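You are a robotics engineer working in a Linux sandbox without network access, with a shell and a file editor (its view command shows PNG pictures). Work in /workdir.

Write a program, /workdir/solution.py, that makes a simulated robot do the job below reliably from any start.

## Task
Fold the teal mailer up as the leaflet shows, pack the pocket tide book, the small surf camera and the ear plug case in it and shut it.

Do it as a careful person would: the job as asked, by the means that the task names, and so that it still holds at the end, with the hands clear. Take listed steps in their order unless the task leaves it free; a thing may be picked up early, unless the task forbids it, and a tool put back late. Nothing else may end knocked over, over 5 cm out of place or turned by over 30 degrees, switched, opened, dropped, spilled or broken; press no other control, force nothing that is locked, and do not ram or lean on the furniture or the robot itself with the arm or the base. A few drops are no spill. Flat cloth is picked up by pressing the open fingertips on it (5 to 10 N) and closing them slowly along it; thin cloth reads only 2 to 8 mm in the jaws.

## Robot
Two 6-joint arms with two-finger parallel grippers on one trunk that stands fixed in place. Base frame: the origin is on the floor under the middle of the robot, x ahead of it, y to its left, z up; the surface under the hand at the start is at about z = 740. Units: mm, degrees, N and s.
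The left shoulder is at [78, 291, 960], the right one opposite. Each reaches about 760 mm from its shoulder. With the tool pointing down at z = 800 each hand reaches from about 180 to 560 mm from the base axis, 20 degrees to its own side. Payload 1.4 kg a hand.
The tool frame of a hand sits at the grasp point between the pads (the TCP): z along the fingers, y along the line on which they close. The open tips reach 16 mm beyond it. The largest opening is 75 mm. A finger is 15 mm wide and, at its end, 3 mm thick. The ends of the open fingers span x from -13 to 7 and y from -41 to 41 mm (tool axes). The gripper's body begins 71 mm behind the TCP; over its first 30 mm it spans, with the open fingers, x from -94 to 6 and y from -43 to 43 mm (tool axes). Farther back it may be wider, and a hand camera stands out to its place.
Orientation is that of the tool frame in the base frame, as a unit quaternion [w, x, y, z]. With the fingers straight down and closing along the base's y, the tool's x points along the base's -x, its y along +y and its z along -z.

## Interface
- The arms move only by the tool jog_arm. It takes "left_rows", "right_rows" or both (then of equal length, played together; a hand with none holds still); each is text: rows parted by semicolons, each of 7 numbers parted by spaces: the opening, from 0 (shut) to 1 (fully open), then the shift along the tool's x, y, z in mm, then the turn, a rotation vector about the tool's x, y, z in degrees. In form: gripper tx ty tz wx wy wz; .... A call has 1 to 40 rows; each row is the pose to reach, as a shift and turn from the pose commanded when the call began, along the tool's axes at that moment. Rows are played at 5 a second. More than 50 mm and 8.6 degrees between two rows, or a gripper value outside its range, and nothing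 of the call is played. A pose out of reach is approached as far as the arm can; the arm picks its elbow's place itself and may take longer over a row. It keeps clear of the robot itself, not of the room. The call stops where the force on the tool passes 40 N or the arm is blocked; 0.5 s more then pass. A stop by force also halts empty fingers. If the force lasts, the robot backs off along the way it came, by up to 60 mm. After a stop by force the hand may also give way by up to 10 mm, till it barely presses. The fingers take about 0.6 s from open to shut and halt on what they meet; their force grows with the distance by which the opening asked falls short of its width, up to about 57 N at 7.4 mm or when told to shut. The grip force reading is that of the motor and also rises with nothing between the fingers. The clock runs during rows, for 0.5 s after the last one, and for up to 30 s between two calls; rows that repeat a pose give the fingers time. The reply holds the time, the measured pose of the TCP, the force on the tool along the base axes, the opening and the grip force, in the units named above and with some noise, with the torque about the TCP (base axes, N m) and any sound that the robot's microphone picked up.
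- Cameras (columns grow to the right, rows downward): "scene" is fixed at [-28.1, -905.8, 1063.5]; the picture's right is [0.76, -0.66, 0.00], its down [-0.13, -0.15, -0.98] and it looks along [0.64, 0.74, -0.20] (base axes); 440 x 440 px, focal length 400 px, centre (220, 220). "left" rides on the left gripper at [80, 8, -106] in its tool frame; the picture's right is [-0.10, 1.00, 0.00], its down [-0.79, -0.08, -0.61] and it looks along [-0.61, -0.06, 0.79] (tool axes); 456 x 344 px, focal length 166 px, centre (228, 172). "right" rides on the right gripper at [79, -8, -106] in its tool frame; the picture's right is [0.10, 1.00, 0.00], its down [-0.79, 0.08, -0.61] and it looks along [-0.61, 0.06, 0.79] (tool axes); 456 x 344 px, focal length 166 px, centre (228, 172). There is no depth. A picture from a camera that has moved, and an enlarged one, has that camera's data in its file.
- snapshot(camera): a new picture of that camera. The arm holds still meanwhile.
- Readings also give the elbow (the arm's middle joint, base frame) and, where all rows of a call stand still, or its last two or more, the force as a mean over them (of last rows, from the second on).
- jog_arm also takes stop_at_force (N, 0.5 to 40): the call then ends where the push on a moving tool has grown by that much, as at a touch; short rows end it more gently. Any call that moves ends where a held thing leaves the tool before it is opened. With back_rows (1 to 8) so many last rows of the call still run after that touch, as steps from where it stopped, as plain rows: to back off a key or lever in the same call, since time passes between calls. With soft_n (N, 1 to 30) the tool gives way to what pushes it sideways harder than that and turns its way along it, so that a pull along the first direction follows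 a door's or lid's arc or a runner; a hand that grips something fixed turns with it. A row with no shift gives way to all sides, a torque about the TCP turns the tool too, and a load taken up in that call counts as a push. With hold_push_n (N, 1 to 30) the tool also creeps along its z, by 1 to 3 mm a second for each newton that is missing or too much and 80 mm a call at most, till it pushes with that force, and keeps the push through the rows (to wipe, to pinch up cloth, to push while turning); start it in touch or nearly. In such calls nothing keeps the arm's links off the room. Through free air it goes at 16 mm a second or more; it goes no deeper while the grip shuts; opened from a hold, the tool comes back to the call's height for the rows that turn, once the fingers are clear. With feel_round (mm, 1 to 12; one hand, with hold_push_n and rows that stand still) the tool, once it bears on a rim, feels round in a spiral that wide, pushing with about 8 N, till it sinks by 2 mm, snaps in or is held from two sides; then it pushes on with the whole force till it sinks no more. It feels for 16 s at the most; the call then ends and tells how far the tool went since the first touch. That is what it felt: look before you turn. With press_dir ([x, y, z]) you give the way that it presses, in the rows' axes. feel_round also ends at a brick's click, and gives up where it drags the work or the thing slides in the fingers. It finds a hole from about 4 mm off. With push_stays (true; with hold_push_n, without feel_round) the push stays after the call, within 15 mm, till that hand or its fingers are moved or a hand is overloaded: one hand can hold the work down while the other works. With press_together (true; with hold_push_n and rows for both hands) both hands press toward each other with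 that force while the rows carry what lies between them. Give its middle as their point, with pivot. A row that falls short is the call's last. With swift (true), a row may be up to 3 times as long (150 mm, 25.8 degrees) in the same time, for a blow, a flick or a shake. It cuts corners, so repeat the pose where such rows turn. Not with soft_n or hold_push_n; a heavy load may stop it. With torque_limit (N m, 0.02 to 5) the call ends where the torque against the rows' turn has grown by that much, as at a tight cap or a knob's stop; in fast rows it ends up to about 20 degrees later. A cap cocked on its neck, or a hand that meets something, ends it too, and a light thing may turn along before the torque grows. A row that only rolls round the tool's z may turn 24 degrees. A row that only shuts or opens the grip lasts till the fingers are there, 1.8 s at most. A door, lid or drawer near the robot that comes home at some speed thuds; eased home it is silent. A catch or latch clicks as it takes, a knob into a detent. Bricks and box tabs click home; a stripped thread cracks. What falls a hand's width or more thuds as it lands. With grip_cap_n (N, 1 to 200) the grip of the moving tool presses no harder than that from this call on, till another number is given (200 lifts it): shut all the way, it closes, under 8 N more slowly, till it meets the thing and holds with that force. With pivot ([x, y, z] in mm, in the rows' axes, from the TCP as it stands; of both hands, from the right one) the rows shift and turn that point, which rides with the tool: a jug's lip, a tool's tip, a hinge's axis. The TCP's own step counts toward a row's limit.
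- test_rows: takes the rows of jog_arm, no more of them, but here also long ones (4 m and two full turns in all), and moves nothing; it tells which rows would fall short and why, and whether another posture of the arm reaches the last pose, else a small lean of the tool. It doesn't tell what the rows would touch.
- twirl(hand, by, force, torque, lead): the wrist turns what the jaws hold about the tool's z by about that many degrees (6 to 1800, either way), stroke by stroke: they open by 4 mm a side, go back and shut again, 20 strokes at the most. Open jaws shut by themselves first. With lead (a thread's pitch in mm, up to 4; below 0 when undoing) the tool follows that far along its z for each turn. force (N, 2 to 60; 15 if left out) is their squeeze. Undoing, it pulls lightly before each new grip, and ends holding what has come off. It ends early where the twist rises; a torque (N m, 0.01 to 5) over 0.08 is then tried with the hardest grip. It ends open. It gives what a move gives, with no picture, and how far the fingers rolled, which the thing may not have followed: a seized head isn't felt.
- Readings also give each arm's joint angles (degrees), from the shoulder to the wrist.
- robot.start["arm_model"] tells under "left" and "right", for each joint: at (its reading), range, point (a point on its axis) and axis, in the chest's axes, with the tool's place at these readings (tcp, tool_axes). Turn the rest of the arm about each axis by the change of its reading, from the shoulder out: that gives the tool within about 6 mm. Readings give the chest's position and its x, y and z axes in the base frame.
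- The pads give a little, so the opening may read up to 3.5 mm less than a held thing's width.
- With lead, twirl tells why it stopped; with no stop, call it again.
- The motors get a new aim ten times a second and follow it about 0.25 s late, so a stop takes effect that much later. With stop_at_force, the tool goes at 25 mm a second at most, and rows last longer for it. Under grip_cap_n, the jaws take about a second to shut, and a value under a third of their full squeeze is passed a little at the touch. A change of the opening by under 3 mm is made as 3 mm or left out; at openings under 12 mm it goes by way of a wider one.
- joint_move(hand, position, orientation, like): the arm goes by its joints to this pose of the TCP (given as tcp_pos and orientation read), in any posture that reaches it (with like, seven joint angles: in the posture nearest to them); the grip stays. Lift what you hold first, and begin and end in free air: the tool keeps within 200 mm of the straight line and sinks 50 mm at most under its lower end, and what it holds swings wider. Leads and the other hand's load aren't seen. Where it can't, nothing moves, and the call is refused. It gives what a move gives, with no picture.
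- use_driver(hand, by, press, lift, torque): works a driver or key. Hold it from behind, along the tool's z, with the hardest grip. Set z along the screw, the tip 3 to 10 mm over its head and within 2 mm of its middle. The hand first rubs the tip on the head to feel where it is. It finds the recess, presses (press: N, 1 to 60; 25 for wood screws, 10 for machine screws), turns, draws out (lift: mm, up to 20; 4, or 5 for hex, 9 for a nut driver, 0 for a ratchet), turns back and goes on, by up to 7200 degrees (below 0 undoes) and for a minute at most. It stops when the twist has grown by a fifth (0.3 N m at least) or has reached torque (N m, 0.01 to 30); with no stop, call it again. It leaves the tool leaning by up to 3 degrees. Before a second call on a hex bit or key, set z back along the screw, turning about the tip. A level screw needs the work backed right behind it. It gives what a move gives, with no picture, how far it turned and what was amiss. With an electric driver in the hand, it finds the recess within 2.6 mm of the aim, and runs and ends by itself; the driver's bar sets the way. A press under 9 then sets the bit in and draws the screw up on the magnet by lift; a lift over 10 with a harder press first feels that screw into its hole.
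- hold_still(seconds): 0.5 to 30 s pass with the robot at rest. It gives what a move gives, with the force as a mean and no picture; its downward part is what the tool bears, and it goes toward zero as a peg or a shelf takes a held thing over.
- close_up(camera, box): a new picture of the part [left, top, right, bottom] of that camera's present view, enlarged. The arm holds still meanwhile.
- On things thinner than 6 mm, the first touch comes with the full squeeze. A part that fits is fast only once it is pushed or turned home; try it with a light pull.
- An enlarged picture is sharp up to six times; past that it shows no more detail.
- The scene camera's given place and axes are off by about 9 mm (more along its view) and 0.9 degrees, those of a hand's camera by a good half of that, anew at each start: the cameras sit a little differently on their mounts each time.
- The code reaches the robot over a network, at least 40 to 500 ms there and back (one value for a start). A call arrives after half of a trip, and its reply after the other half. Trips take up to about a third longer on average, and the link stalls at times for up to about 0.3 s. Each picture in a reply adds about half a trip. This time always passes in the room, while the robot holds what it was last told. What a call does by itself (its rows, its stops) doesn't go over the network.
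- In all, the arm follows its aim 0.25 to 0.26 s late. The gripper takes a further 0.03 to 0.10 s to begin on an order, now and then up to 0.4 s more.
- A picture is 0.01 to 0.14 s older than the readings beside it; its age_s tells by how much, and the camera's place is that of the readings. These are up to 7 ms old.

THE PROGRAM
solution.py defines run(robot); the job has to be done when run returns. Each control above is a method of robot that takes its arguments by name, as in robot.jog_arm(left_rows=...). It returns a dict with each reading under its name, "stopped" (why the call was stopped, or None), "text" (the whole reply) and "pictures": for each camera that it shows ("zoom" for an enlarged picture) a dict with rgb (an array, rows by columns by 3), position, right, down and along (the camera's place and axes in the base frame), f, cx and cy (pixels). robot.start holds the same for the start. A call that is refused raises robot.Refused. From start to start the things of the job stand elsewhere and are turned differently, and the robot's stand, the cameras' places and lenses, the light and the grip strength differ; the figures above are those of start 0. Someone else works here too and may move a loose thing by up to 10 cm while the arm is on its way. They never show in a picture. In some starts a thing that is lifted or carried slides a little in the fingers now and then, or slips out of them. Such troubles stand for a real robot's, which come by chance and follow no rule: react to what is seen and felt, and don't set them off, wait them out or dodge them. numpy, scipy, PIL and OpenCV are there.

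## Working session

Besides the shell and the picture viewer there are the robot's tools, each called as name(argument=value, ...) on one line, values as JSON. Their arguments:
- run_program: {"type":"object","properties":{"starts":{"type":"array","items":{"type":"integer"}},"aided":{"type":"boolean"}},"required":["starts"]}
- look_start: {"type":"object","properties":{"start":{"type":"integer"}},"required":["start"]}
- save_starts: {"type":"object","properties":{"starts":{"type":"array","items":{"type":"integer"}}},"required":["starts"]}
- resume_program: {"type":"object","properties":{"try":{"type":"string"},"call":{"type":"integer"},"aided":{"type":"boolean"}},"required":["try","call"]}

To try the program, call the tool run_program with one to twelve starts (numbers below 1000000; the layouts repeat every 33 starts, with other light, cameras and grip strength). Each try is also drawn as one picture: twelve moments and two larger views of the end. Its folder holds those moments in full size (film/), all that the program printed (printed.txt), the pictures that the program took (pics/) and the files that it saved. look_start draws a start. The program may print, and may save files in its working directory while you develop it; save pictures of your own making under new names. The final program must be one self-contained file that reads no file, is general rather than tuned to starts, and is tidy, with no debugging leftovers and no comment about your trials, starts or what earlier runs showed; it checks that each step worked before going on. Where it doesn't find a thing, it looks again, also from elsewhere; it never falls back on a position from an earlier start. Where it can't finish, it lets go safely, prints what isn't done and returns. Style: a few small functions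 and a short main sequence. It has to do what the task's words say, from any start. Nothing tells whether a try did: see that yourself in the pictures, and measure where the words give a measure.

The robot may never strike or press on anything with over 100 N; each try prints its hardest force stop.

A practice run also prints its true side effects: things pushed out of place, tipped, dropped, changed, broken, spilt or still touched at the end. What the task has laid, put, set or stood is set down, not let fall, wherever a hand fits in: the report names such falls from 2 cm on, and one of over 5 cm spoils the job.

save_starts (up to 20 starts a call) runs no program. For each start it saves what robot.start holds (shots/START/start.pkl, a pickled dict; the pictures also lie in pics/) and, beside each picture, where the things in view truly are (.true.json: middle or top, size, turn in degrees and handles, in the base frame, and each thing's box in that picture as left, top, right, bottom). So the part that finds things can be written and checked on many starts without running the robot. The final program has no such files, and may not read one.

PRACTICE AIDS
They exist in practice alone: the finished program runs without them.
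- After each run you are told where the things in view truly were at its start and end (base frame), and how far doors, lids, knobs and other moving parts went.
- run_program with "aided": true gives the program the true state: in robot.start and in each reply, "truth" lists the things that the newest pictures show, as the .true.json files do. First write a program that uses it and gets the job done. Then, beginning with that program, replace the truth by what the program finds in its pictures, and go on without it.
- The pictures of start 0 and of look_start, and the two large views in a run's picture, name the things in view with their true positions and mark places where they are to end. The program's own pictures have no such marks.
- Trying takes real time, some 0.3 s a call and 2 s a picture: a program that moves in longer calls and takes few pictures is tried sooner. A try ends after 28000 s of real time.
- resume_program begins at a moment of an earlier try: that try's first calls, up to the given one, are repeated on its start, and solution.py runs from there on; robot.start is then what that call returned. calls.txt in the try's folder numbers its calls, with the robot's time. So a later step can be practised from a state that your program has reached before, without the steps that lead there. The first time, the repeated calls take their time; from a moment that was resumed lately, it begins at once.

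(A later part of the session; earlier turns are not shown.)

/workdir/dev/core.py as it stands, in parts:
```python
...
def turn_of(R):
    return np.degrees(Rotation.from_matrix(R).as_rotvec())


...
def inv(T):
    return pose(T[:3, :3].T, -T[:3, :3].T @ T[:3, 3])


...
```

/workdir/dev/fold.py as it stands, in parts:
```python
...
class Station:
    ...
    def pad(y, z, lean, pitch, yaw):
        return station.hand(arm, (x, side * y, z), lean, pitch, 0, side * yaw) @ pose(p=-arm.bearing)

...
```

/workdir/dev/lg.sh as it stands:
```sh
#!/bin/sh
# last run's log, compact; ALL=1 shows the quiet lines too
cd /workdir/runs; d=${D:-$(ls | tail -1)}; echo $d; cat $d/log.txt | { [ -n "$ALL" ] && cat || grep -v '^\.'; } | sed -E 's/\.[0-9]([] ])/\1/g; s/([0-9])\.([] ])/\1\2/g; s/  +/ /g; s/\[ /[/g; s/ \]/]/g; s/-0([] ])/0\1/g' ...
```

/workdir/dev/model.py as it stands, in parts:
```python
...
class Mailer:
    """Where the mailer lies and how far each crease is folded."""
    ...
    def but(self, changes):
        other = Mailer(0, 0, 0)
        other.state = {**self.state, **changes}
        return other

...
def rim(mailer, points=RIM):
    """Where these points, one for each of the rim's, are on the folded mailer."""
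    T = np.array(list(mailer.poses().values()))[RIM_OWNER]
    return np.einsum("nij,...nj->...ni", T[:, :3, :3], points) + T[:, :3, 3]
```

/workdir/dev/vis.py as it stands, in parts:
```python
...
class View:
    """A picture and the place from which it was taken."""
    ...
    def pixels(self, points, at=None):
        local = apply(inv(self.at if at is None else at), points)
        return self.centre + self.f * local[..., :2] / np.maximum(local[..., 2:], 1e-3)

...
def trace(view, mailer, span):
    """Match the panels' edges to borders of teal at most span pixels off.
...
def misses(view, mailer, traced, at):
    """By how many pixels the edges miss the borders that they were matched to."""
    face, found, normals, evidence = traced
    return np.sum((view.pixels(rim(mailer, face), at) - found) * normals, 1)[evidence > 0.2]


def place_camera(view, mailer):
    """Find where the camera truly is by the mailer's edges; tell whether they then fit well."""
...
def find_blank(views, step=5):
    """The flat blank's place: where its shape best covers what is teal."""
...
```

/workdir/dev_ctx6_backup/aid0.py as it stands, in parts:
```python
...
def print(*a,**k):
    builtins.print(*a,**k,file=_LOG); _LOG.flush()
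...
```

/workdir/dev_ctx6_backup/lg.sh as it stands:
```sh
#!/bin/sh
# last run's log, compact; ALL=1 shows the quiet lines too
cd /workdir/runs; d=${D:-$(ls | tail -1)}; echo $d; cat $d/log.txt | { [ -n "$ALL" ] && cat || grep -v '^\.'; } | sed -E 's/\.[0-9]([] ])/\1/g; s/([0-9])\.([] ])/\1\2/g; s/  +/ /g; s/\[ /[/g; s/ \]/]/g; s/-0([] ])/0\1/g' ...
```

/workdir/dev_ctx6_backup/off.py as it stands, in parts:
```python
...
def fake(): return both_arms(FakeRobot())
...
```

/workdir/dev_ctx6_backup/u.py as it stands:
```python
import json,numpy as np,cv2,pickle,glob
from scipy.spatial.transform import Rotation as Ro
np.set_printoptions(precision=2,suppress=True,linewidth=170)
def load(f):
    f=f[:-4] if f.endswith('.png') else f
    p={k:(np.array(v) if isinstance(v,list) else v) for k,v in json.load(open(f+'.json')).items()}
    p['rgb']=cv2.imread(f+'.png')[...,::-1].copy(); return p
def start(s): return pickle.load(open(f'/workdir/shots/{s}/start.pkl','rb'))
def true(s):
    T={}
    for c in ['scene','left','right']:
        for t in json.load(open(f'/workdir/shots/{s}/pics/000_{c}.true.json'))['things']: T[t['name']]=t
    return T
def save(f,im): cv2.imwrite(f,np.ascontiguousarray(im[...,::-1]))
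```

```bash
cd /workdir/dev; ALL=1 ./lg.sh 400 | awk '/OK placing/{f=1} f{print; n++} n>32{exit}'; cat /workdir/dev_ctx6_backup/fold.py | sed -n 1,110p | diff - <(sed -n 1,110p fold.py); cat /workdir/dev_ctx6_backup/e19.py
```

```text
OK placing the blank t194
.stage 5 193.9
.t196 r[402 62 804] e[-4 0 0] F[-5 -3 1] w0
.t197 r[404 63 751] e[-2 0 -2] F[-3 -1 2] w0
.t200 r[407 64 745] e[1 1 1] F[-3 -2 18] w0
.t201 l[379 362 788] e[-4 2 3] F[-2 0 1] w0
.t202 l[381 362 754] e[-2 1 0] F[1 0 3] w30
.t204 l[382 362 753] e[-1 2 7] F[0 2 12] w30
.t206 l[384 343 755] e[0 -7 10] F[-1 5 4] w30
.t210 l[373 324 770] e[-15 -31 6] F[0 -1 3] w30
under -31.09824101855216 19.014439508665532
.t212 l[388 339 768] e[0 -1 2] F[-2 -2 1] w30
.t217 l[390 257 914] e[-1 -5 5] F[2 2 0] w30
.t220 l[385 376 803] e[1 0 -1] F[-5 -4 1] w30
.t222 l[384 337 775] e[-2 0 -1] F[2 2 -2] w0
.t231 l[403 93 747] e[-1 2 -6] F[-2 2 6] w0
.t232 l[403 93 747] e[-1 2 -6] F[-2 3 6] w0
.t242 l[403 93 747] e[-1 2 -6] F[-1 1 7] w0
.t246 l[395 248 846] e[1 0 0] F[3 2 -2] w0
.t249 r[403 62 813] e[-3 0 0] F[1 2 -2] w0
.t250 l[275 379 973] e[5 -1 -1] F[4 1 1] w0
.t251 r[275 -380 974] e[5 0 0] F[3 1 2] w0
.t253 l[372 107 1003] e[-2 0 1] F[-3 2 -3] w0
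.t254 l[275 382 974] e[5 2 0] F[0 -1 0] w0
.t256 r[371 69 1005] e[-3 1 3] F[-5 -6 -4] w0
.t258 r[276 -384 974] e[6 -4 0] F[4 0 1] w0
 see (405 88 4) err(-93 -1 -2) ba0/20
AGAIN raising the back wall
.t260 r[403 62 803] e[-3 0 0] F[-3 -1 2] w0
.t262 r[405 62 751] e[-1 0 -2] F[-2 -1 2] w0
.t264 r[407 63 745] e[0 1 1] F[-2 -2 18] w0
.t266 l[378 362 787] e[-4 1 2] F[-3 0 1] w0
.t267 l[380 362 754] e[-2 1 0] F[-1 0 2] w30
78,87c78,93
< def set_mailer(arm, mailer, goal):
<     """Take the front wall between the jaws, set it upright and bring the mailer to the goal."""
<     held = pose(turn((90 - 90 * arm.side) * Z) @ slanted(arm.side, 0, 10), (-25 * arm.side, -55, 38))
<     grip = mailer.frame @ held
<     arm.move((raised(grip, 60), 50), speed=160, rest=0)
<     arm.move((grip, 50), speed=80)
<     arm.move((grip, 0), rest=3)
<     arm.move(*[between(mailer.frame, goal, share) @ held for share in np.linspace(0, 1, 10)], rest=3)
<     arm.move((arm.at, 30), rest=2)
<     arm.move(raised(arm.aim, 70), speed=100, rest=0)
---
> def fold_back(arm, holder, station, angle):
>     """Raise the lid and with it the back wall, and bend that far enough past square that it stays up."""
>     touch(holder, station.hand(holder, (0, -25, 4), 58), 15)
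>     if angle < 12:
>         get_under(arm, station, 0, 279)
>         sweep(arm, station, 0, 54, [(a, 205, 1.5) for a in range(10, 51, 5)], 30)
>         sweep(arm, station, 0, 54, [(35, 207, 0), (20, 210, 0), (12, 250, 0)], 30)
>     else:
>         arm.jump(station.hand(arm, (0, 310, 90), 50))
>     sweep(arm, station, 0, 54, [(12, 250, 0), (12, 250, 0), (10, 200, 0)])
>     sweep(arm, station, 0, 54, [(a, 200, 1.5) for a in range(20, 81, 10)] + [(80, 150, 2), (80, 100, 3), (85, 55, 4)]
>           + [(a, 52, 5) for a in range(95, 166, 10)])
>     watch(arm.robot.hold_still(seconds=10), [arm])
>     sweep(arm, station, 0, 54, [(a, 52, 0) for a in (150, 120, 90, 60)] + [(45, 150, 0)])
>     lift(holder)
>     park(arm)
90,110c96,110
< def fold_ear(arm, station, end, peak=150, dwell=8):
<     """Push an ear of the front (end -1) or back (end 1) wall in, far enough past square that it stays."""
<     def at(angle, force):
<         c, s = np.cos(np.radians(angle)), np.sin(np.radians(angle))
<         along, push = vec(-end * s, arm.side * c, 0), vec(-end * c, -arm.side * s, 0)
<         late = np.clip((angle - 95) / 60, 0, 1)
<         slant = (60 - 10 * late, 10, 0, 45 * late * arm.side) if end > 0 else (60, np.clip(angle / 6, 0, 14))
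<         return station.hand(arm, vec(end * 54, arm.side * 87.4, np.interp(angle, (0, 90, 150), (21, 30, 24))) + 36 * along - 5 * push, *slant), 0, station.way(force * push)
< 
<     arm.bearing = np.zeros(3)
<     start = station.hand(arm, (end * 54 + (42 if end > 0 else -30), arm.side * 128, 24), 60)
<     arm.jump(raised(backed(start, 70), 30))
<     arm.move((backed(start, 50), 0), start, rest=0)
<     arm.move(*[at(angle, 1.5) for angle in range(-10, 91, 20)], speed=80)
<     arm.move(*[at(angle, 2) for angle in np.linspace(100, peak, 6)], speed=80)
<     watch(arm.robot.hold_still(seconds=dwell), [arm])
<     arm.move(*[at(angle, 0) for angle in (140, 115, 90, 65)], backed(at(65, 0)[0], 60), speed=110, rest=0)
< 
< 
< def release_floor(arm, station):
<     lift(arm, 100)
---
> def fold_front(arm, holder, station, angle):
>     """Raise the front wall in the same way, while the other hand reaches over the lid to hold the floor."""
>     over = [station.hand(holder, (-110, 170, 255), 0, 25), station.hand(holder, (-110, -10, 255), 0, 25),
>             station.hand(holder, (-90, -10, 120), 0, 20), station.hand(holder, (-40, 9, 64), -3, 20)]
>     holder.jump(over[0])
>     holder.move(*[(T, 0) for T in over[1:]], speed=160)
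>     touch(holder, station.hand(holder, (-40, 15, 4), -3, 20), 16)
>     if angle < 25:
>         get_under(arm, station, 25, 117, 9, 8)
>     else:
>         arm.jump(station.hand(arm, (25, -170, 70), 50))
>         sweep(arm, station, 25, 54, [(10, 100, 0), (15, 52, 0)], 30)
>     sweep(arm, station, 25, 54, [(a, 52, 4.5) for a in range(20, 91, 10)], 30)
>     sweep(arm, station, 25, 54, [(a, 48, 5) for a in (100, 110, 120, 130, 145, 155, 165)], 30, 62)
>     watch(arm.robot.hold_still(seconds=10), [arm])
def back_wall(arms, m):
    L, R = arms; S = Station(m)
    touch(R, S.hand(R, (0, -25, 4), 55), 18)
    get_under(L, S, 0, 279)
    sweep(L, S, 0, 54, [(a, 205, 1.5) for a in range(10, 51, 5)], 30)
    sweep(L, S, 0, 54, [(35, 207, 0), (20, 210, 0), (12, 250, 0)], 30)
    sweep(L, S, 0, 54, [(12, 250, 0), (12, 250, 0), (10, 200, 0)])
    for path in ([(a, 200, 1.5) for a in range(20, 81, 10)], [(80, 150, 2), (80, 100, 3), (85, 55, 4)],
                 [(a, 52, 5) for a in range(95, 140, 10)], [(a, 50, 5) for a in (145, 155, 165)], ):
        sweep(L, S, 0, 54, path)
    watch(L.robot.hold_still(seconds=10), [L])
    sweep(L, S, 0, 54, [(a, 52, 0) for a in (150, 120, 90, 60)] + [(45, 150, 0)])
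    lift(R); park(L); park(R)

def front_wall(arms, m):
    L, R = arms; S = Station(m)
    L.jump(S.hand(L, (-110, 170, 255), 0, 25))
    L.move(S.hand(L, (-110, -10, 255), 0, 25), S.hand(L, (-90, -10, 120), 0, 20), S.hand(L, (-40, 5, 64), -3, 20), speed=160)
    touch(L, S.hand(L, (-40, 11, 4), -3, 20), 19)
    get_under(R, S, 25, 117, 9, 8)
    sweep(R, S, 25, 54, [(a, 52, 4.5) for a in range(20, 91, 10)], 30)
    sweep(R, S, 25, 54, [(a, 48, 5) for a in range(100, 140, 10)], 30, 62)
    sweep(R, S, 25, 54, [(a, 48, 5) for a in (145, 155, 165)], 30, 62)
    watch(R.robot.hold_still(seconds=10), [R])
    sweep(R, S, 25, 54, [(a, 50, 0) for a in (150, 120, 90, 60)], 30, 62)
    lift(L)

def run(robot):
    arms, G, m = boot18(robot); L, R = arms
    for a in arms: a.opening = 0
    for a in arms: a.move(upright(a, a.at[:3, 3] + (8 * a.side, 4 * a.side, 2)), speed=40); lift(a, 45)
    for a in arms: park(a)
    note('back'); back_wall(arms, aided(G, robot))
    note('front'); front_wall(arms, aided(G, robot))
    look(L); look(R)
```

View /workdir/runs/067_start18/film.png

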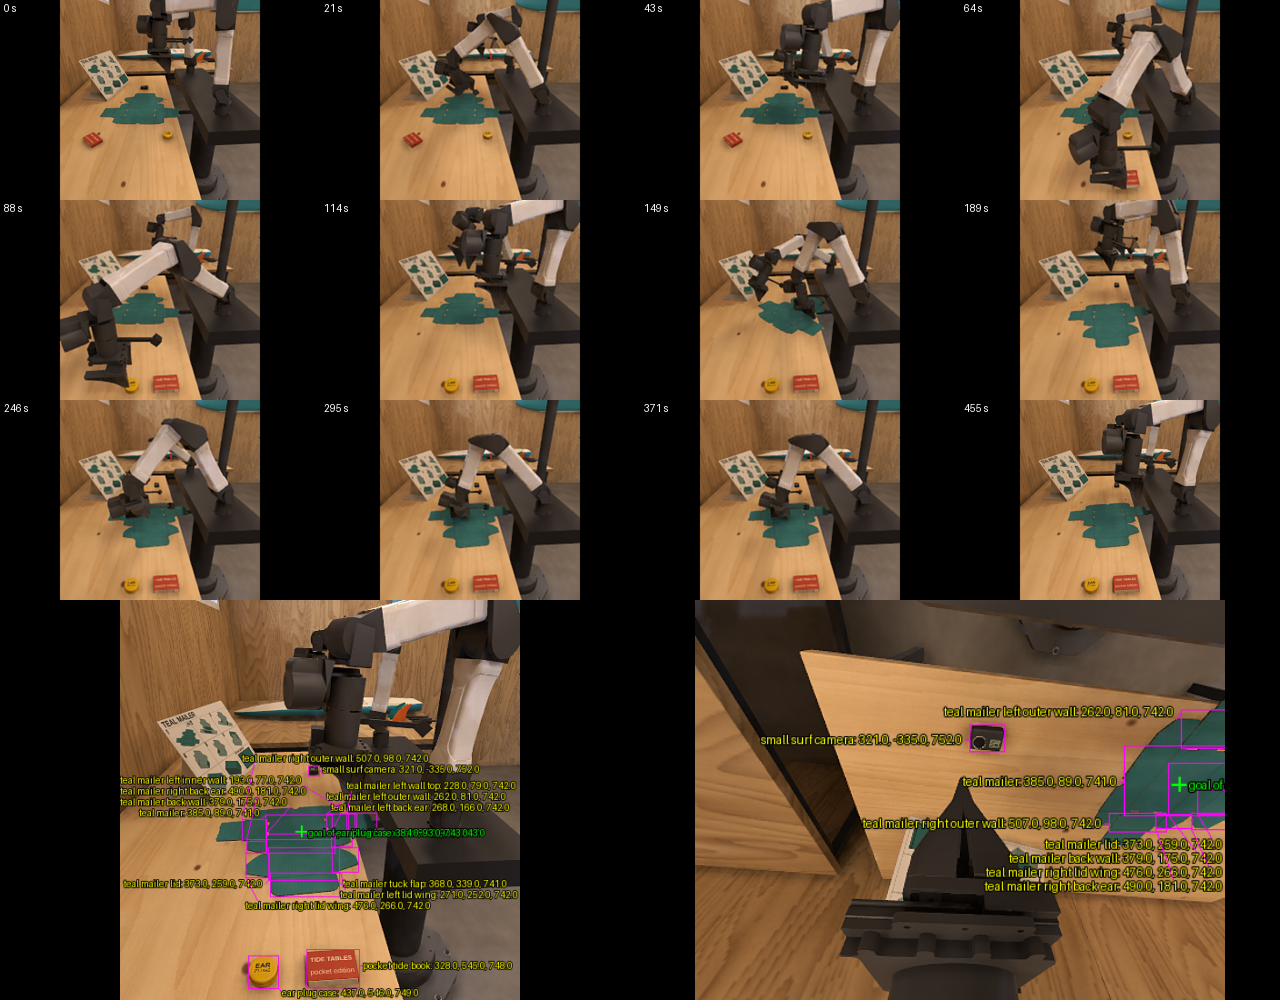

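```bash
cd /workdir/dev; cat off.py | head -40; cat t13.py; python3 - <<'E'
import pickle,numpy as np
np.set_printoptions(precision=1,suppress=True,linewidth=200)
cal,st=pickle.load(open('/workdir/runs/014_start18/state.pkl','rb'))[:2]
s=pickle.load(open('/workdir/runs/067_start18/stage01.pkl','rb'))
for (e,l),(e2,l2) in zip(cal,s['cal']):
    print(e,l[:3,3]);print(e2,l2[:3,3])
print({k:st[k] for k in ('x','y','yaw')})
E
cat /workdir/dev_ctx6_backup/survey.py; head -20 /workdir/runs/014_start18/log.txt | cut -c1-250
```

```text
"""offline helpers: fake arms, clearance of hand vs mailer, drawing"""
import sys
src=''.join(open('/workdir/dev/'+f).read() for f in ('core.py','model.py','vis.py','survey.py','fold.py','slide.py','items.py','lid.py'))
exec(src)
np.set_printoptions(precision=1, suppress=True, linewidth=200)
def note(*a): pass
def watch(*a): pass
class FakeRobot:
    start={s+k:v for s,y in (('left',150),('right',-150)) for k,v in (('_orientation',[0,0,1,0]),('_tcp_pos',[300,y,950]),('_grip_width',75))}
def fake(): return both_arms(FakeRobot())
def hand_parts(opening):
    parts=[]
    prof=[(0,-5,2.5),(30,-32,8),(45,-46,14),(60,-68,20),(78,-92,26)]
    for s in (1,-1):
        for (z0,x0,t0),(z1,x1,t1) in zip(prof,prof[1:]):
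            parts.append(np.array([(x,s*(opening/2+y),-z) for z,xx,t in ((z0,x0,t0),(z1,x1,t1)) for x in (4.5,xx) for y in (0,min(t,max(43-opening/2,5+t/3)))]))
    parts.append(np.array([(x,y,-z) for z in (80,190) for x in (4,-96) for y in (-43,43)],float))
    parts.append(np.array([(x,y,-z) for z in (105,150) for x in (4,100) for y in (-25,25)],float))
    return parts
def cloud(opening):
    out=[];lab=[]
    for i,p in enumerate(hand_parts(opening)):
        n=9 if i<8 else 15
        g=np.linspace(0,1,n); a,b,c=[v.ravel()[:,None] for v in np.meshgrid(g,g,g,indexing='ij')]
        keep=((a%1==0)|(b%1==0)|(c%1==0)).ravel()
        P=p.reshape(2,2,2,3); q=0
        for u in (0,1):
            for v in (0,1):
                for w in (0,1): q=q+P[u,v,w]*(a if u else 1-a)*(b if v else 1-b)*(c if w else 1-c)
        out.append(q[keep])
    return np.concatenate(out)
def dist_poly(P,shape):
    s=shape[:,:2]; e=np.roll(s,-1,0)-s; d=P[:,None,:2]-s
    cr=e[:,0]*d[...,1]-e[:,1]*d[...,0]; ins=np.all(cr>=0,1)|np.all(cr<=0,1)
    t=np.clip((d*e).sum(-1)/(e*e).sum(-1),0,1); dd=np.linalg.norm(d-t[...,None]*e,axis=-1).min(1)
    return np.hypot(np.where(ins,0,dd),P[:,2]-1.4)-1.4
def sname(n): return n[:2] if isinstance(n,str) else ('R' if n[1]>0 else 'L')+''.join(w[0] for w in n[0].split())
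def clear(T,opening,m,lim=12,skip=8):
    C=cloud(opening); C=C[C[:,2]<-skip]; P=apply(T,C); out=[]
    for name,A in m.poses().items():
from off import *
from u import start,true
import time
def keep(*a): pass
class Still:
    def __init__(s,d): s.start=d
    def snapshot(s,camera): return s.start
def views_at(n):
    arms=both_arms(Still(start(n)))
    for a in arms: a.lens=inv(a.sensed)@camera_pose(a.robot.start['pictures'][a.name])
    return [look(a) for a in arms]
import off; off.keep=keep
if __name__=='__main__':
    tiles=[]
    for n in range(0,33):
        vs=views_at(n); t=time.time(); m=find_blank(vs); T=true(n)['teal mailer']
        if m is None: print(n,None); continue
        e=vec(m['x']-T['centre'][0],m['y']-T['centre'][1],wrap(m['yaw']-T['yaw']))
        c=[place_camera(v,m) for v in vs]
        print(n,e.round(),c,end=' | ')
        if n in (0,8,22):
          for v in vs:
            im=np.nan_to_num(v.rgb,nan=255).astype(np.uint8).copy(); f,p,_,ev=trace(v,m,3)
            for q,w in zip(p,ev):
                if abs(w)>.2: cv2.circle(im,tuple(np.round(q).astype(int)),0,(255,255,0) if w>0 else (255,0,0))
            tiles.append(im)
    cv2.imwrite('/workdir/v/a.png',np.vstack([np.hstack(tiles[0::2]),np.hstack(tiles[1::2])])[...,::-1])
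[-1.1  0.6 -0.3 -1.5  0.7 -1.3  0.1  1.   5.3  0.1 -0.1  0.1  0.   0.  -0. ] [  74.6   11.5 -121.5]
[-0.6  1.1 -2.3  0.   0.6 -1.5 -0.   2.4  4.8  0.3 -0.4  0.   0.4 -0.2 -0.1] [  71.2   12.3 -117. ]
[ 0.3  0.1 -0.  -4.3 -1.  -3.5 -0.1 -1.   4.3 -0.3 -0.   0.  -0.1  0.  -0.1] [  75.4   -8.6 -118.1]
[-0.8 -0.4 -0.  -3.8 -1.9 -3.4  0.  -2.4  1.2 -0.8 -0.5 -0.   0.2 -0.1 -0.2] [  75.5   -8.6 -118.2]
{'x': np.float64(447.7706632259896), 'y': np.float64(85.44867412647079), 'yaw': np.float64(175.94869500180766)}
def slanted(side, lean, pitch=0, roll=0):
    """Fingers down, leaning in from the arm's own side, tipped forward by pitch and rolled."""
    return turn(-side * lean * X) @ turn(-pitch * Y) @ turn(-side * roll * Z) @ FLIP


def park(arm):
    arm.jump(pose(slanted(arm.side, 0), (270, 380 * arm.side, 930)))


def survey(robot, arms):
    """Find the flat blank, and calibrate both arms by looking at it from many postures."""
    for arm in arms:
        arm.lens = inv(arm.sensed) @ camera_pose(robot.start["pictures"][arm.name])
    mailer = find_blank([View(robot.start["pictures"][arm.name]) for arm in arms])
    for arm in arms:
        park(arm)
    views = {arm: [] for arm in arms}
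    middle = np.clip(apply(mailer.frame, (0, 60, 0)), (360, -100, 0), (470, 100, 999))
    for arm in arms:
        zooms = []
        for lean, pitch, roll, shift in ((0, 0, 0, (-90, 60, 180)), (25, 20, 0, (-40, 0, 130)), (0, 25, 50, (-20, 70, 150)),
                                         (15, 0, 100, (0, 40, 140)), (50, 0, 85, (20, 20, 130)), (40, -10, 40, (-40, 60, 110)),
                                         (65, 15, 0, (-50, 90, 100)), (35, 0, -25, (-70, 10, 130))):
            arm.jump(pose(slanted(arm.side, lean, pitch, roll), middle + vec(*shift) * (1, arm.side, 1)))
            view = look(arm)
            guess = view.at
            count = place_camera(view, mailer, (24, 14, 8, 5, 3))
            note(arm.name, count, (inv(guess) @ view.at)[:3, 3], turn_of((inv(guess) @ view.at)[:3, :3]))
            if count > 70:
                views[arm].append(view)
            if len(zooms) < 3:
                zooms.append(robot.close_up(camera=arm.name, box=[162, 115, 294, 215])["pictures"]["zoom"])
        before = arm.lens
        note("sight", sight_fingers(arm, zooms), (arm.lens - before)[:3, 3])
        park(arm)
    return calibrate(arms, views, mailer), views


left 167 [-12.9 -11.3 -10.3] [-1.9 -0.1  0.4]
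left 126 [ -7.5 -13.3 -12.7] [-1.9 -0.3  0.8]
left 133 [-17.1   7.1  -6.5] [-0.6  1.6  0.6]
left 131 [-5.4 14.7  9.1] [0.6 0.6 1.3]
left 117 [-12.    2.3   7.9] [0.4 0.9 2.1]
left 127 [-12.6 -11.5   4.1] [-1.3  0.7  2.1]
left 131 [  0.1 -19.1 -10.2] [-1.6 -1.2  1.6]
left 134 [  0.8 -18.7  -6.1] [-1.9 -0.8  0.8]
sight True [-2.2  3.7  1.2]
right 201 [-11.8 -18.3  -9.1] [-3.3  4.9 -1.7]
right 129 [-11.6  -8.5 -19.5] [-2.5  5.3 -2. ]
right 162 [ 4.  -9.  -9.9] [-4.2  1.6 -2.1]
right 150 [11.2  1.4  4.1] [-2.2  0.2 -6. ]
right 134 [ 3.2  4.8 -3.3] [-1.7  3.3 -6. ]
right 142 [ -3.6 -12.8  -6.7] [-2.6  4.  -5.6]
right 116 [-12.4  -3.4 -22.6] [-1.   6.2 -4.2]
right 173 [-24.1  -9.7 -14.2] [-1.5  5.9 -2.9]
sight True [-2.9 -1.2  3.2]
calibration [ -1.1   0.6  -0.3  -1.5   0.7  -1.3   0.1   1.    5.3   0.1  -0.1   0.1   0.    0.   -0.    0.3   0.1  -0.   -4.3  -1.   -3.5  -0.1  -1.    4.3  -0.3  -0.    0.   -0.1   0.   -0.1 447.8  85.4 175.9] [1.5 1.8 1.1 0.3 0.2 0.2]
447.7706632259896 85.44867412647079 175.94869500180766 {('back ear', 1): 0.0, ('wing', 1): 0.0, ('top', 1): -0.0, ('inner', 1): -0.0, ('outer', 1): -0.0, ('front ear', 1): -0.0, 'back': -0.0, 'lid': -0.0, 'front': 0.0, 'tuck': -0.0, ('wing', -1): 0.0
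```

```bash
cd /workdir/dev; ls ../runs/067_start18/pics | head -40 | tr '\n' ' '; ls ../runs/014_start18/pics | tr '\n' ' '; cat u.py; cat sheet.py; cat > ov.py <<'E'
"""offline views from a run"""
from off import *
import off, pickle, json, glob, os
def keep(*a): pass
off.keep=keep
def rundir(n): return sorted(glob.glob('/workdir/runs/%03d_*'%int(n)))[0] if str(n).isdigit() else '/workdir/runs/'+n
class Run:
    def __init__(s,n):
        s.d=rundir(n); s.meta,s.records=pickle.load(open(s.d+'/data.pkl','rb'))
        s.arms=fake()
        if os.path.exists(s.d+'/stage01.pkl'):
            st=pickle.load(open(s.d+'/stage01.pkl','rb')); s.st=st
            for a,(e,l) in zip(s.arms,st['cal']): a.errors,a.lens=e,l
    def view(s,k):
        m=s.meta[k]; rgb=cv2.imread(s.d+'/v%03d.png'%k)[...,::-1].astype(np.float32); rgb[rgb.max(2)==0]=np.nan
        v=View(dict(rgb=rgb,f=m['f'],cx=m['centre'][0]+.5,cy=m['centre'][1]+.5),m['at']); v.q=m['q']; v.arm=s.arms[m['arm']=='right']; v.n=k
        return v
def M(state): return Mailer(0,0,0).but(state)
def overlay(v,m,span=3,k=2):
    im=cv2.resize(np.nan_to_num(v.rgb,nan=255).astype(np.uint8),None,fx=k,fy=k); f,p,_,ev=trace(v,m,span)
    for q in v.pixels(rim(m,f)): cv2.circle(im,tuple(np.round((np.clip(q,-9,9999)+.5)*k).astype(int).tolist()),0,(255,255,255))
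    for q,w in zip(p,ev):
        if abs(w)>.2: cv2.circle(im,tuple(np.round((q+.5)*k).astype(int).tolist()),1,(255,255,0) if w>0 else (255,0,0))
    return im
def tile(ims,cols,path='/workdir/v/a.png',w=None):
    if w: ims=[cv2.resize(i,(w,i.shape[0]*w//i.shape[1]),interpolation=cv2.INTER_AREA) for i in ims]
    h=max(i.shape[0] for i in ims); W=max(i.shape[1] for i in ims)
    ims=[np.pad(i,((0,h-i.shape[0]),(0,W-i.shape[1]),(0,0))) for i in ims]; ims+=[0*ims[0]]*(-len(ims)%cols)
    cv2.imwrite(path,np.vstack([np.hstack(ims[i:i+cols]) for i in range(0,len(ims),cols)])[...,::-1])
E
cat > t14.py <<'E'
from ov import *
r=Run(sys.argv[1]); wide=[r.view(k) for k in range(4)]; m=find_blank(wide); print(m['x'],m['y'],m['yaw'])
ims=[]
for k in range(4,22):
    v=r.view(k); g=v.at; ok=place_camera(v,m); t=trace(v,m,3); d=inv(g)@v.at
    print(k,ok,(t[3]>.2).sum(),(t[3]<-.5).sum(),np.mean(np.abs(misses(v,m,t,v.at))<.8).round(2),d[:3,3],turn_of(d[:3,:3]))
    ims.append(overlay(v,m,3,1))
tile(ims,4,w=400)
E
python3 t14.py 67
```

```text
000_left.json 000_left.png 000_right.json 000_right.png 000_scene.json 000_scene.png 004_left.json 004_left.png 007_left.json 007_left.png 010_right.json 010_right.png 012_right.json 012_right.png 016_left.json 016_left.png 017_zoom.json 017_zoom.png 019_left.json 019_left.png 020_zoom.json 020_zoom.png 023_left.json 023_left.png 024_zoom.json 024_zoom.png 026_left.json 026_left.png 028_left.json 028_left.png 031_left.json 031_left.png 033_left.json 033_left.png 035_left.json 035_left.png 038_left.json 038_left.png 041_right.json 041_right.png 000_left.json 000_left.png 000_right.json 000_right.png 000_scene.json 000_scene.png 004_left.json 004_left.png 005_zoom.json 005_zoom.png 008_left.json 008_left.png 009_zoom.json 009_zoom.png 011_left.json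 011_left.png 012_zoom.json 012_zoom.png 014_left.json 014_left.png 016_left.json 016_left.png 019_left.json 019_left.png 021_left.json 021_left.png 023_left.json 023_left.png 027_right.json 027_right.png 028_zoom.json 028_zoom.png 030_right.json 030_right.png 031_zoom.json 031_zoom.png 033_right.json 033_right.png 034_zoom.json 034_zoom.png 037_right.json 037_right.png 039_right.json 039_right.png 041_right.json 041_right.png 043_right.json 043_right.png 046_right.json 046_right.png 048_scene.json 048_scene.png 072_left.json 072_left.png import json,numpy as np,cv2,pickle,glob
from scipy.spatial.transform import Rotation as Ro
np.set_printoptions(precision=2,suppress=True,linewidth=170)
def load(f):
    f=f[:-4] if f.endswith('.png') else f
    p={k:(np.array(v) if isinstance(v,list) else v) for k,v in json.load(open(f+'.json')).items()}
    p['rgb']=cv2.imread(f+'.png')[...,::-1].copy(); return p
def start(s): return pickle.load(open(f'/workdir/shots/{s}/start.pkl','rb'))
def true(s):
    T={}
    for c in ['scene','left','right']:
        for t in json.load(open(f'/workdir/shots/{s}/pics/000_{c}.true.json'))['things']: T[t['name']]=t
    return T
def save(f,im): cv2.imwrite(f,np.ascontiguousarray(im[...,::-1]))
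import sys,glob
from PIL import Image, ImageDraw
# usage: sheet.py out cols width files...
out,cols,w=sys.argv[1],int(sys.argv[2]),int(sys.argv[3]); fs=sys.argv[4:]
ims=[Image.open(f).convert('RGB') for f in fs]
ims=[i.resize((w,round(i.height*w/i.width)),Image.LANCZOS) for i in ims]
rows=[ims[i:i+cols] for i in range(0,len(ims),cols)]
W=Image.new('RGB',(cols*w,sum(max(i.height for i in r) for r in rows)));y=0;k=0
for r in rows:
    for c,i in enumerate(r):
        ImageDraw.Draw(i).text((3,3),fs[k].split('/')[-1][:-4],fill='yellow');W.paste(i,(c*w,y));k+=1
    y+=max(i.height for i in r)
W.save(out)
425 70 176
4 False 254 2 0.51 [-13.5  -7.9 -10.7] [-1.8  0.1  0.7]
5 True 166 5 0.68 [ -8.3 -12.6 -11.4] [-2.6 -0.1  0.5]
6 False 57 103 0.47 [-28.4  28.2  44.8] [-0.1 -3.5 10. ]
7 True 180 0 0.82 [ 1.7 13.8  6.6] [0.4 0.4 1.2]
8 True 150 0 0.84 [-7.9  2.9  7.4] [0.3 0.9 2.1]
9 True 143 1 0.8 [-7.9 -5.4  4. ] [-1.2  0.5  1.8]
10 True 144 0 0.82 [  1.3 -23.2 -12.4] [-2.8 -1.5  1.7]
11 True 174 0 0.68 [ -1.3 -15.   -4.5] [-1.9 -0.8  0.8]
12 True 226 2 0.69 [-17.6  -3.8  -8. ] [-2.3  1.5  0.7]
13 True 249 4 0.75 [-13.8 -14.8  -7.4] [-3.2  4.9 -1.4]
14 True 147 1 0.84 [-11.   -7.9 -18.4] [-3.   5.4 -2.2]
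15 True 193 3 0.84 [-0.  -8.4 -8.4] [-4.4  1.5 -2.1]
16 True 191 5 0.8 [7.4 0.3 1.3] [-2.3  0.1 -6.1]
17 False 123 101 0.54 [ -3.8 -32.6  20.2] [-6.2  0.2 -8.4]
18 False 122 61 0.65 [-16.8 -38.9  20.7] [-5.1  7.4 -3.6]
19 False 76 27 0.71 [-51.   66.9 123.2] [16.2 13.5 -0.4]
20 True 171 0 0.72 [-23.4  -5.5 -12.4] [-1.4  6.2 -2.8]
21 True 213 3 0.72 [  2.9 -11.8  -9.8] [-4.5  2.5 -2.6]
```

View /workdir/v/a.png

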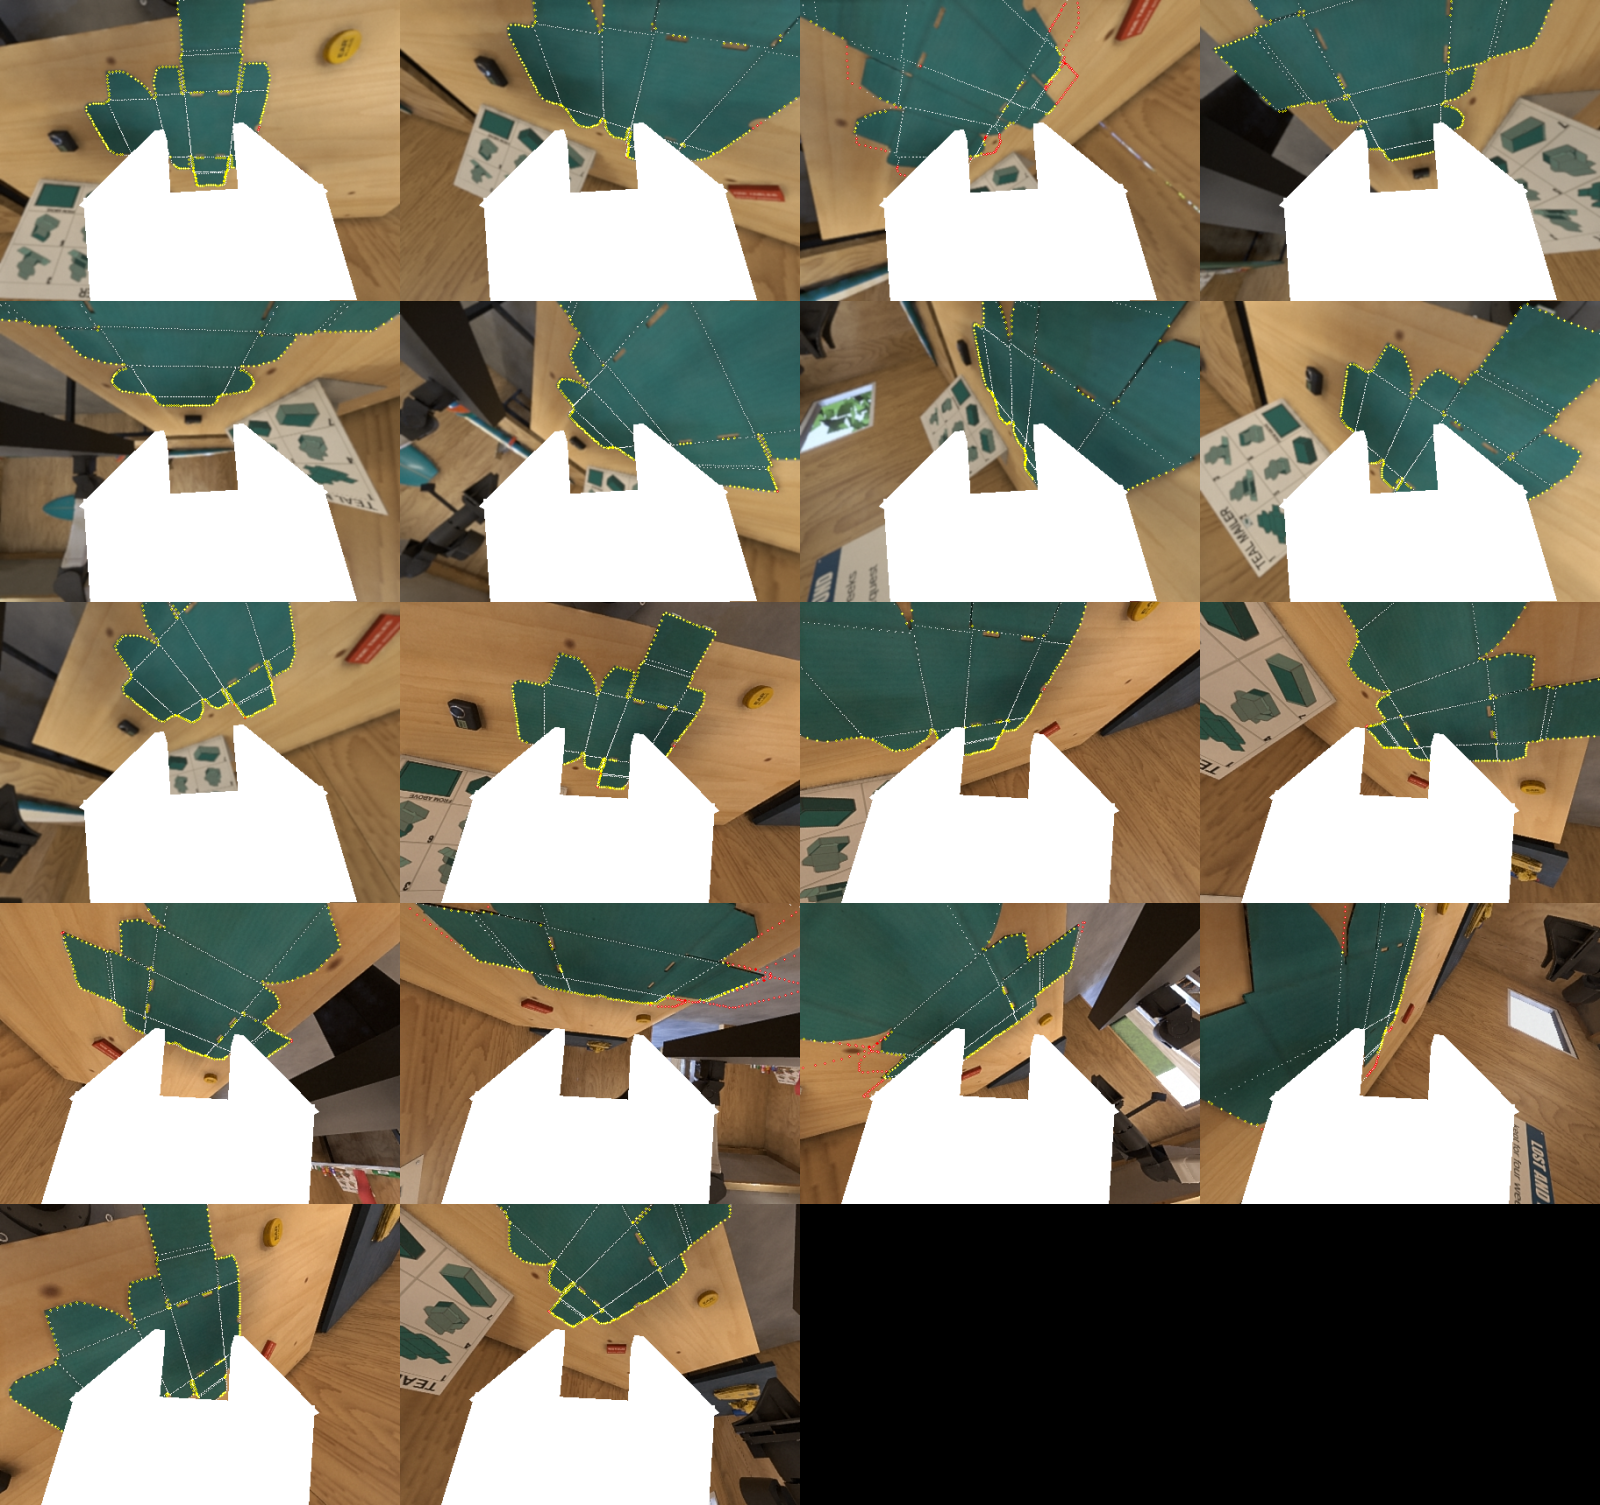

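```bash
cd /workdir/dev; sed -n '/^def edge_/,/^def find_blank/p;/^def place_camera/,/^def /p' /workdir/dev_ctx6_backup/vis.py | head -120; grep -n "^def " /workdir/dev_ctx6_backup/vis.py
```

```text
def place_camera(view, mailer, spans=(14, 8, 5, 3)):
    """Where the camera truly is, by the mailer's outline, and how many points agree."""
    for span in spans:
        usable, face, found, normals = trace(view, mailer, span)
        if usable.sum() < 20:
            return 0
        points = rim(mailer, face)[usable]
        fit = least_squares(lambda x: np.sum((view.pixels(points, view.at @ small(x)) - found) * normals, 1),
                            np.zeros(6), loss="cauchy", f_scale=span / 6)
        view.at = view.at @ small(fit.x)
    return int(np.sum(np.abs(fit.fun) < 0.7))


def table_map(views, feature, z, step):
3:def camera_pose(picture):
29:def look(arm):
36:def tealness(rgb):
40:def sight_fingers(arm, zooms):
60:def covered(eye, points, mailer):
73:def outline(view, mailer):
90:def trace(view, mailer, span):
106:def place_camera(view, mailer, spans=(14, 8, 5, 3)):
119:def table_map(views, feature, z, step):
130:def find_blank(views, step=5):
144:def calibrate(arms, views, mailer):
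```

```bash
cd /workdir/dev; sed -n 40,105p /workdir/dev_ctx6_backup/vis.py; cat > t15.py <<'E'
from ov import *
from u import load
ims=[]
for run in ('014_start18','067_start18'):
  zs=sorted(glob.glob('/workdir/runs/%s/pics/*_zoom.png'%run))[:6]
  for name,z in (('left',zs[:3]),('right',zs[3:6])):
    Zs=[load(f) for f in z]; light=np.max([q['rgb'].max(2) for q in Zs],0); ims.append(np.dstack([light]*3)); print(run,name,light.shape,Zs[0]['f'],Zs[0]['cx'],Zs[0]['cy'])
tile(ims,2,w=600)
E
python3 t15.py
```

```text
def sight_fingers(arm, zooms):
    """Set the camera's place on the hand by where the ends of the open fingers show in enlarged pictures."""
    view = View(zooms[0], arm.lens)
    light = cv2.GaussianBlur(np.max([np.asarray(zoom["rgb"], np.float32).max(2) for zoom in zooms], 0), (0, 0), 1)
    ends = vec((4.5, -38.4, 0), (4.5, 38.4, 0))
    found = []
    for u, v in view.pixels(ends).astype(int):
        left = max(u - 45, 0)
        patch = light[:v + 90, left:u + 45]
        dark = patch < (np.percentile(patch, 5) + np.median(patch[:v - 40])) / 2
        labels = cv2.connectedComponents(dark.astype(np.uint8))[1]
        rows, columns = np.nonzero(labels == np.bincount(labels[-1][dark[-1]], minlength=1).argmax())
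        found.append((left + columns[rows <= rows.min() + 1].mean(), rows.min()))
    fit = least_squares(lambda shift: (view.pixels(ends + shift) - found).ravel(), np.zeros(3))
    if np.linalg.norm(fit.x) > 15 or np.abs(fit.fun).max() > 5:
        return False
    arm.lens = pose(p=-fit.x) @ arm.lens
    return True


def covered(eye, points, mailer):
    """Which of the lines of sight from the eye through these points meet the mailer."""
    hit = np.zeros(len(points), bool)
    for name, T in mailer.poses().items():
        shape, start, ends = PANELS[name][3], apply(inv(T), eye), apply(inv(T), points)
        share = (BOARD / 2 - start[2]) / (ends[:, 2] - start[2] + 1e-9)
        at = start[:2] + share[:, None] * (ends[:, :2] - start[:2])
        sides = np.roll(shape, -1, 0)[:, :2] - shape[:, :2]
        cross = sides[:, 0] * (at[:, None, 1] - shape[:, 1]) - sides[:, 1] * (at[:, None, 0] - shape[:, 0])
        hit |= (share > 0) & (np.all(cross >= 0, 1) | np.all(cross <= 0, 1))
    return hit


def outline(view, mailer):
    """The rim points that lie on the mailer's outline in a view, on the face that sticks out, and their normals."""
    eye, points = view.at[:3, 3], rim(mailer)
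    out = np.cross(points - eye, rim(mailer, RIM + RIM_WAY) - points)
    out /= np.linalg.norm(out, axis=1, keepdims=True)
    one, other = covered(eye, points + 3 * out, mailer), covered(eye, points - 3 * out, mailer)
    out *= np.where(one, -1, 1)[:, None]
    up = rim(mailer, RIM + Z) - points
    face = RIM + np.sign(np.sum(up * out, 1))[:, None] * Z * BOARD / 2
    points = rim(mailer, face)
    pixels = view.pixels(points)
    along = view.pixels(rim(mailer, face + RIM_WAY)) - pixels
    normals = along[:, ::-1] * (1, -1) / (np.linalg.norm(along, axis=1, keepdims=True) + 1e-9)
    normals *= np.sign(np.sum(normals * (view.pixels(points + out) - pixels), 1))[:, None]
    return (one != other) & (apply(inv(view.at), points)[:, 2] > 30), face, pixels, normals


def trace(view, mailer, span):
    """Match the outline to the nearest borders of teal: which rim points, their face, where found, and normals."""
    usable, face, pixels, normals = outline(view, mailer)
    steps = np.arange(-span - 2, span + 2.1, 0.5)
    colours = view.colours(pixels[:, None] + steps[:, None] * normals[:, None])
    last = np.cumsum(np.clip((tealness(colours) - 0.06) / 0.1, -1, 1), 1).argmax(1)
    usable &= (last > 3) & (last < len(steps) - 5)
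    last = np.clip(last, 4, len(steps) - 6)
    border = colours[np.arange(len(last))[:, None], last[:, None] + np.arange(-4, 6)]
    teal, beyond = border[:, :1], border[:, -1:]
    usable &= (tealness(teal[:, 0]) > 0.12) & (tealness(beyond[:, 0]) < 0.03) & (beyond[:, 0].max(1) > 70)
    share = np.sum((border - beyond) * (teal - beyond), 2) / (np.sum((teal - beyond) ** 2, 2) + 1)
    offset = steps[last - 4] + (np.clip(share, 0, 1).sum(1) - 0.5) / 2
    return usable, face, (pixels + offset[:, None] * normals)[usable], normals[usable]


014_start18 left (344, 456) 569.3 228.0 196.1
014_start18 right (344, 456) 569.3 228.0 196.1
067_start18 left (344, 456) 569.3 228.0 196.1
067_start18 right (344, 456) 569.3 228.0 196.1
```

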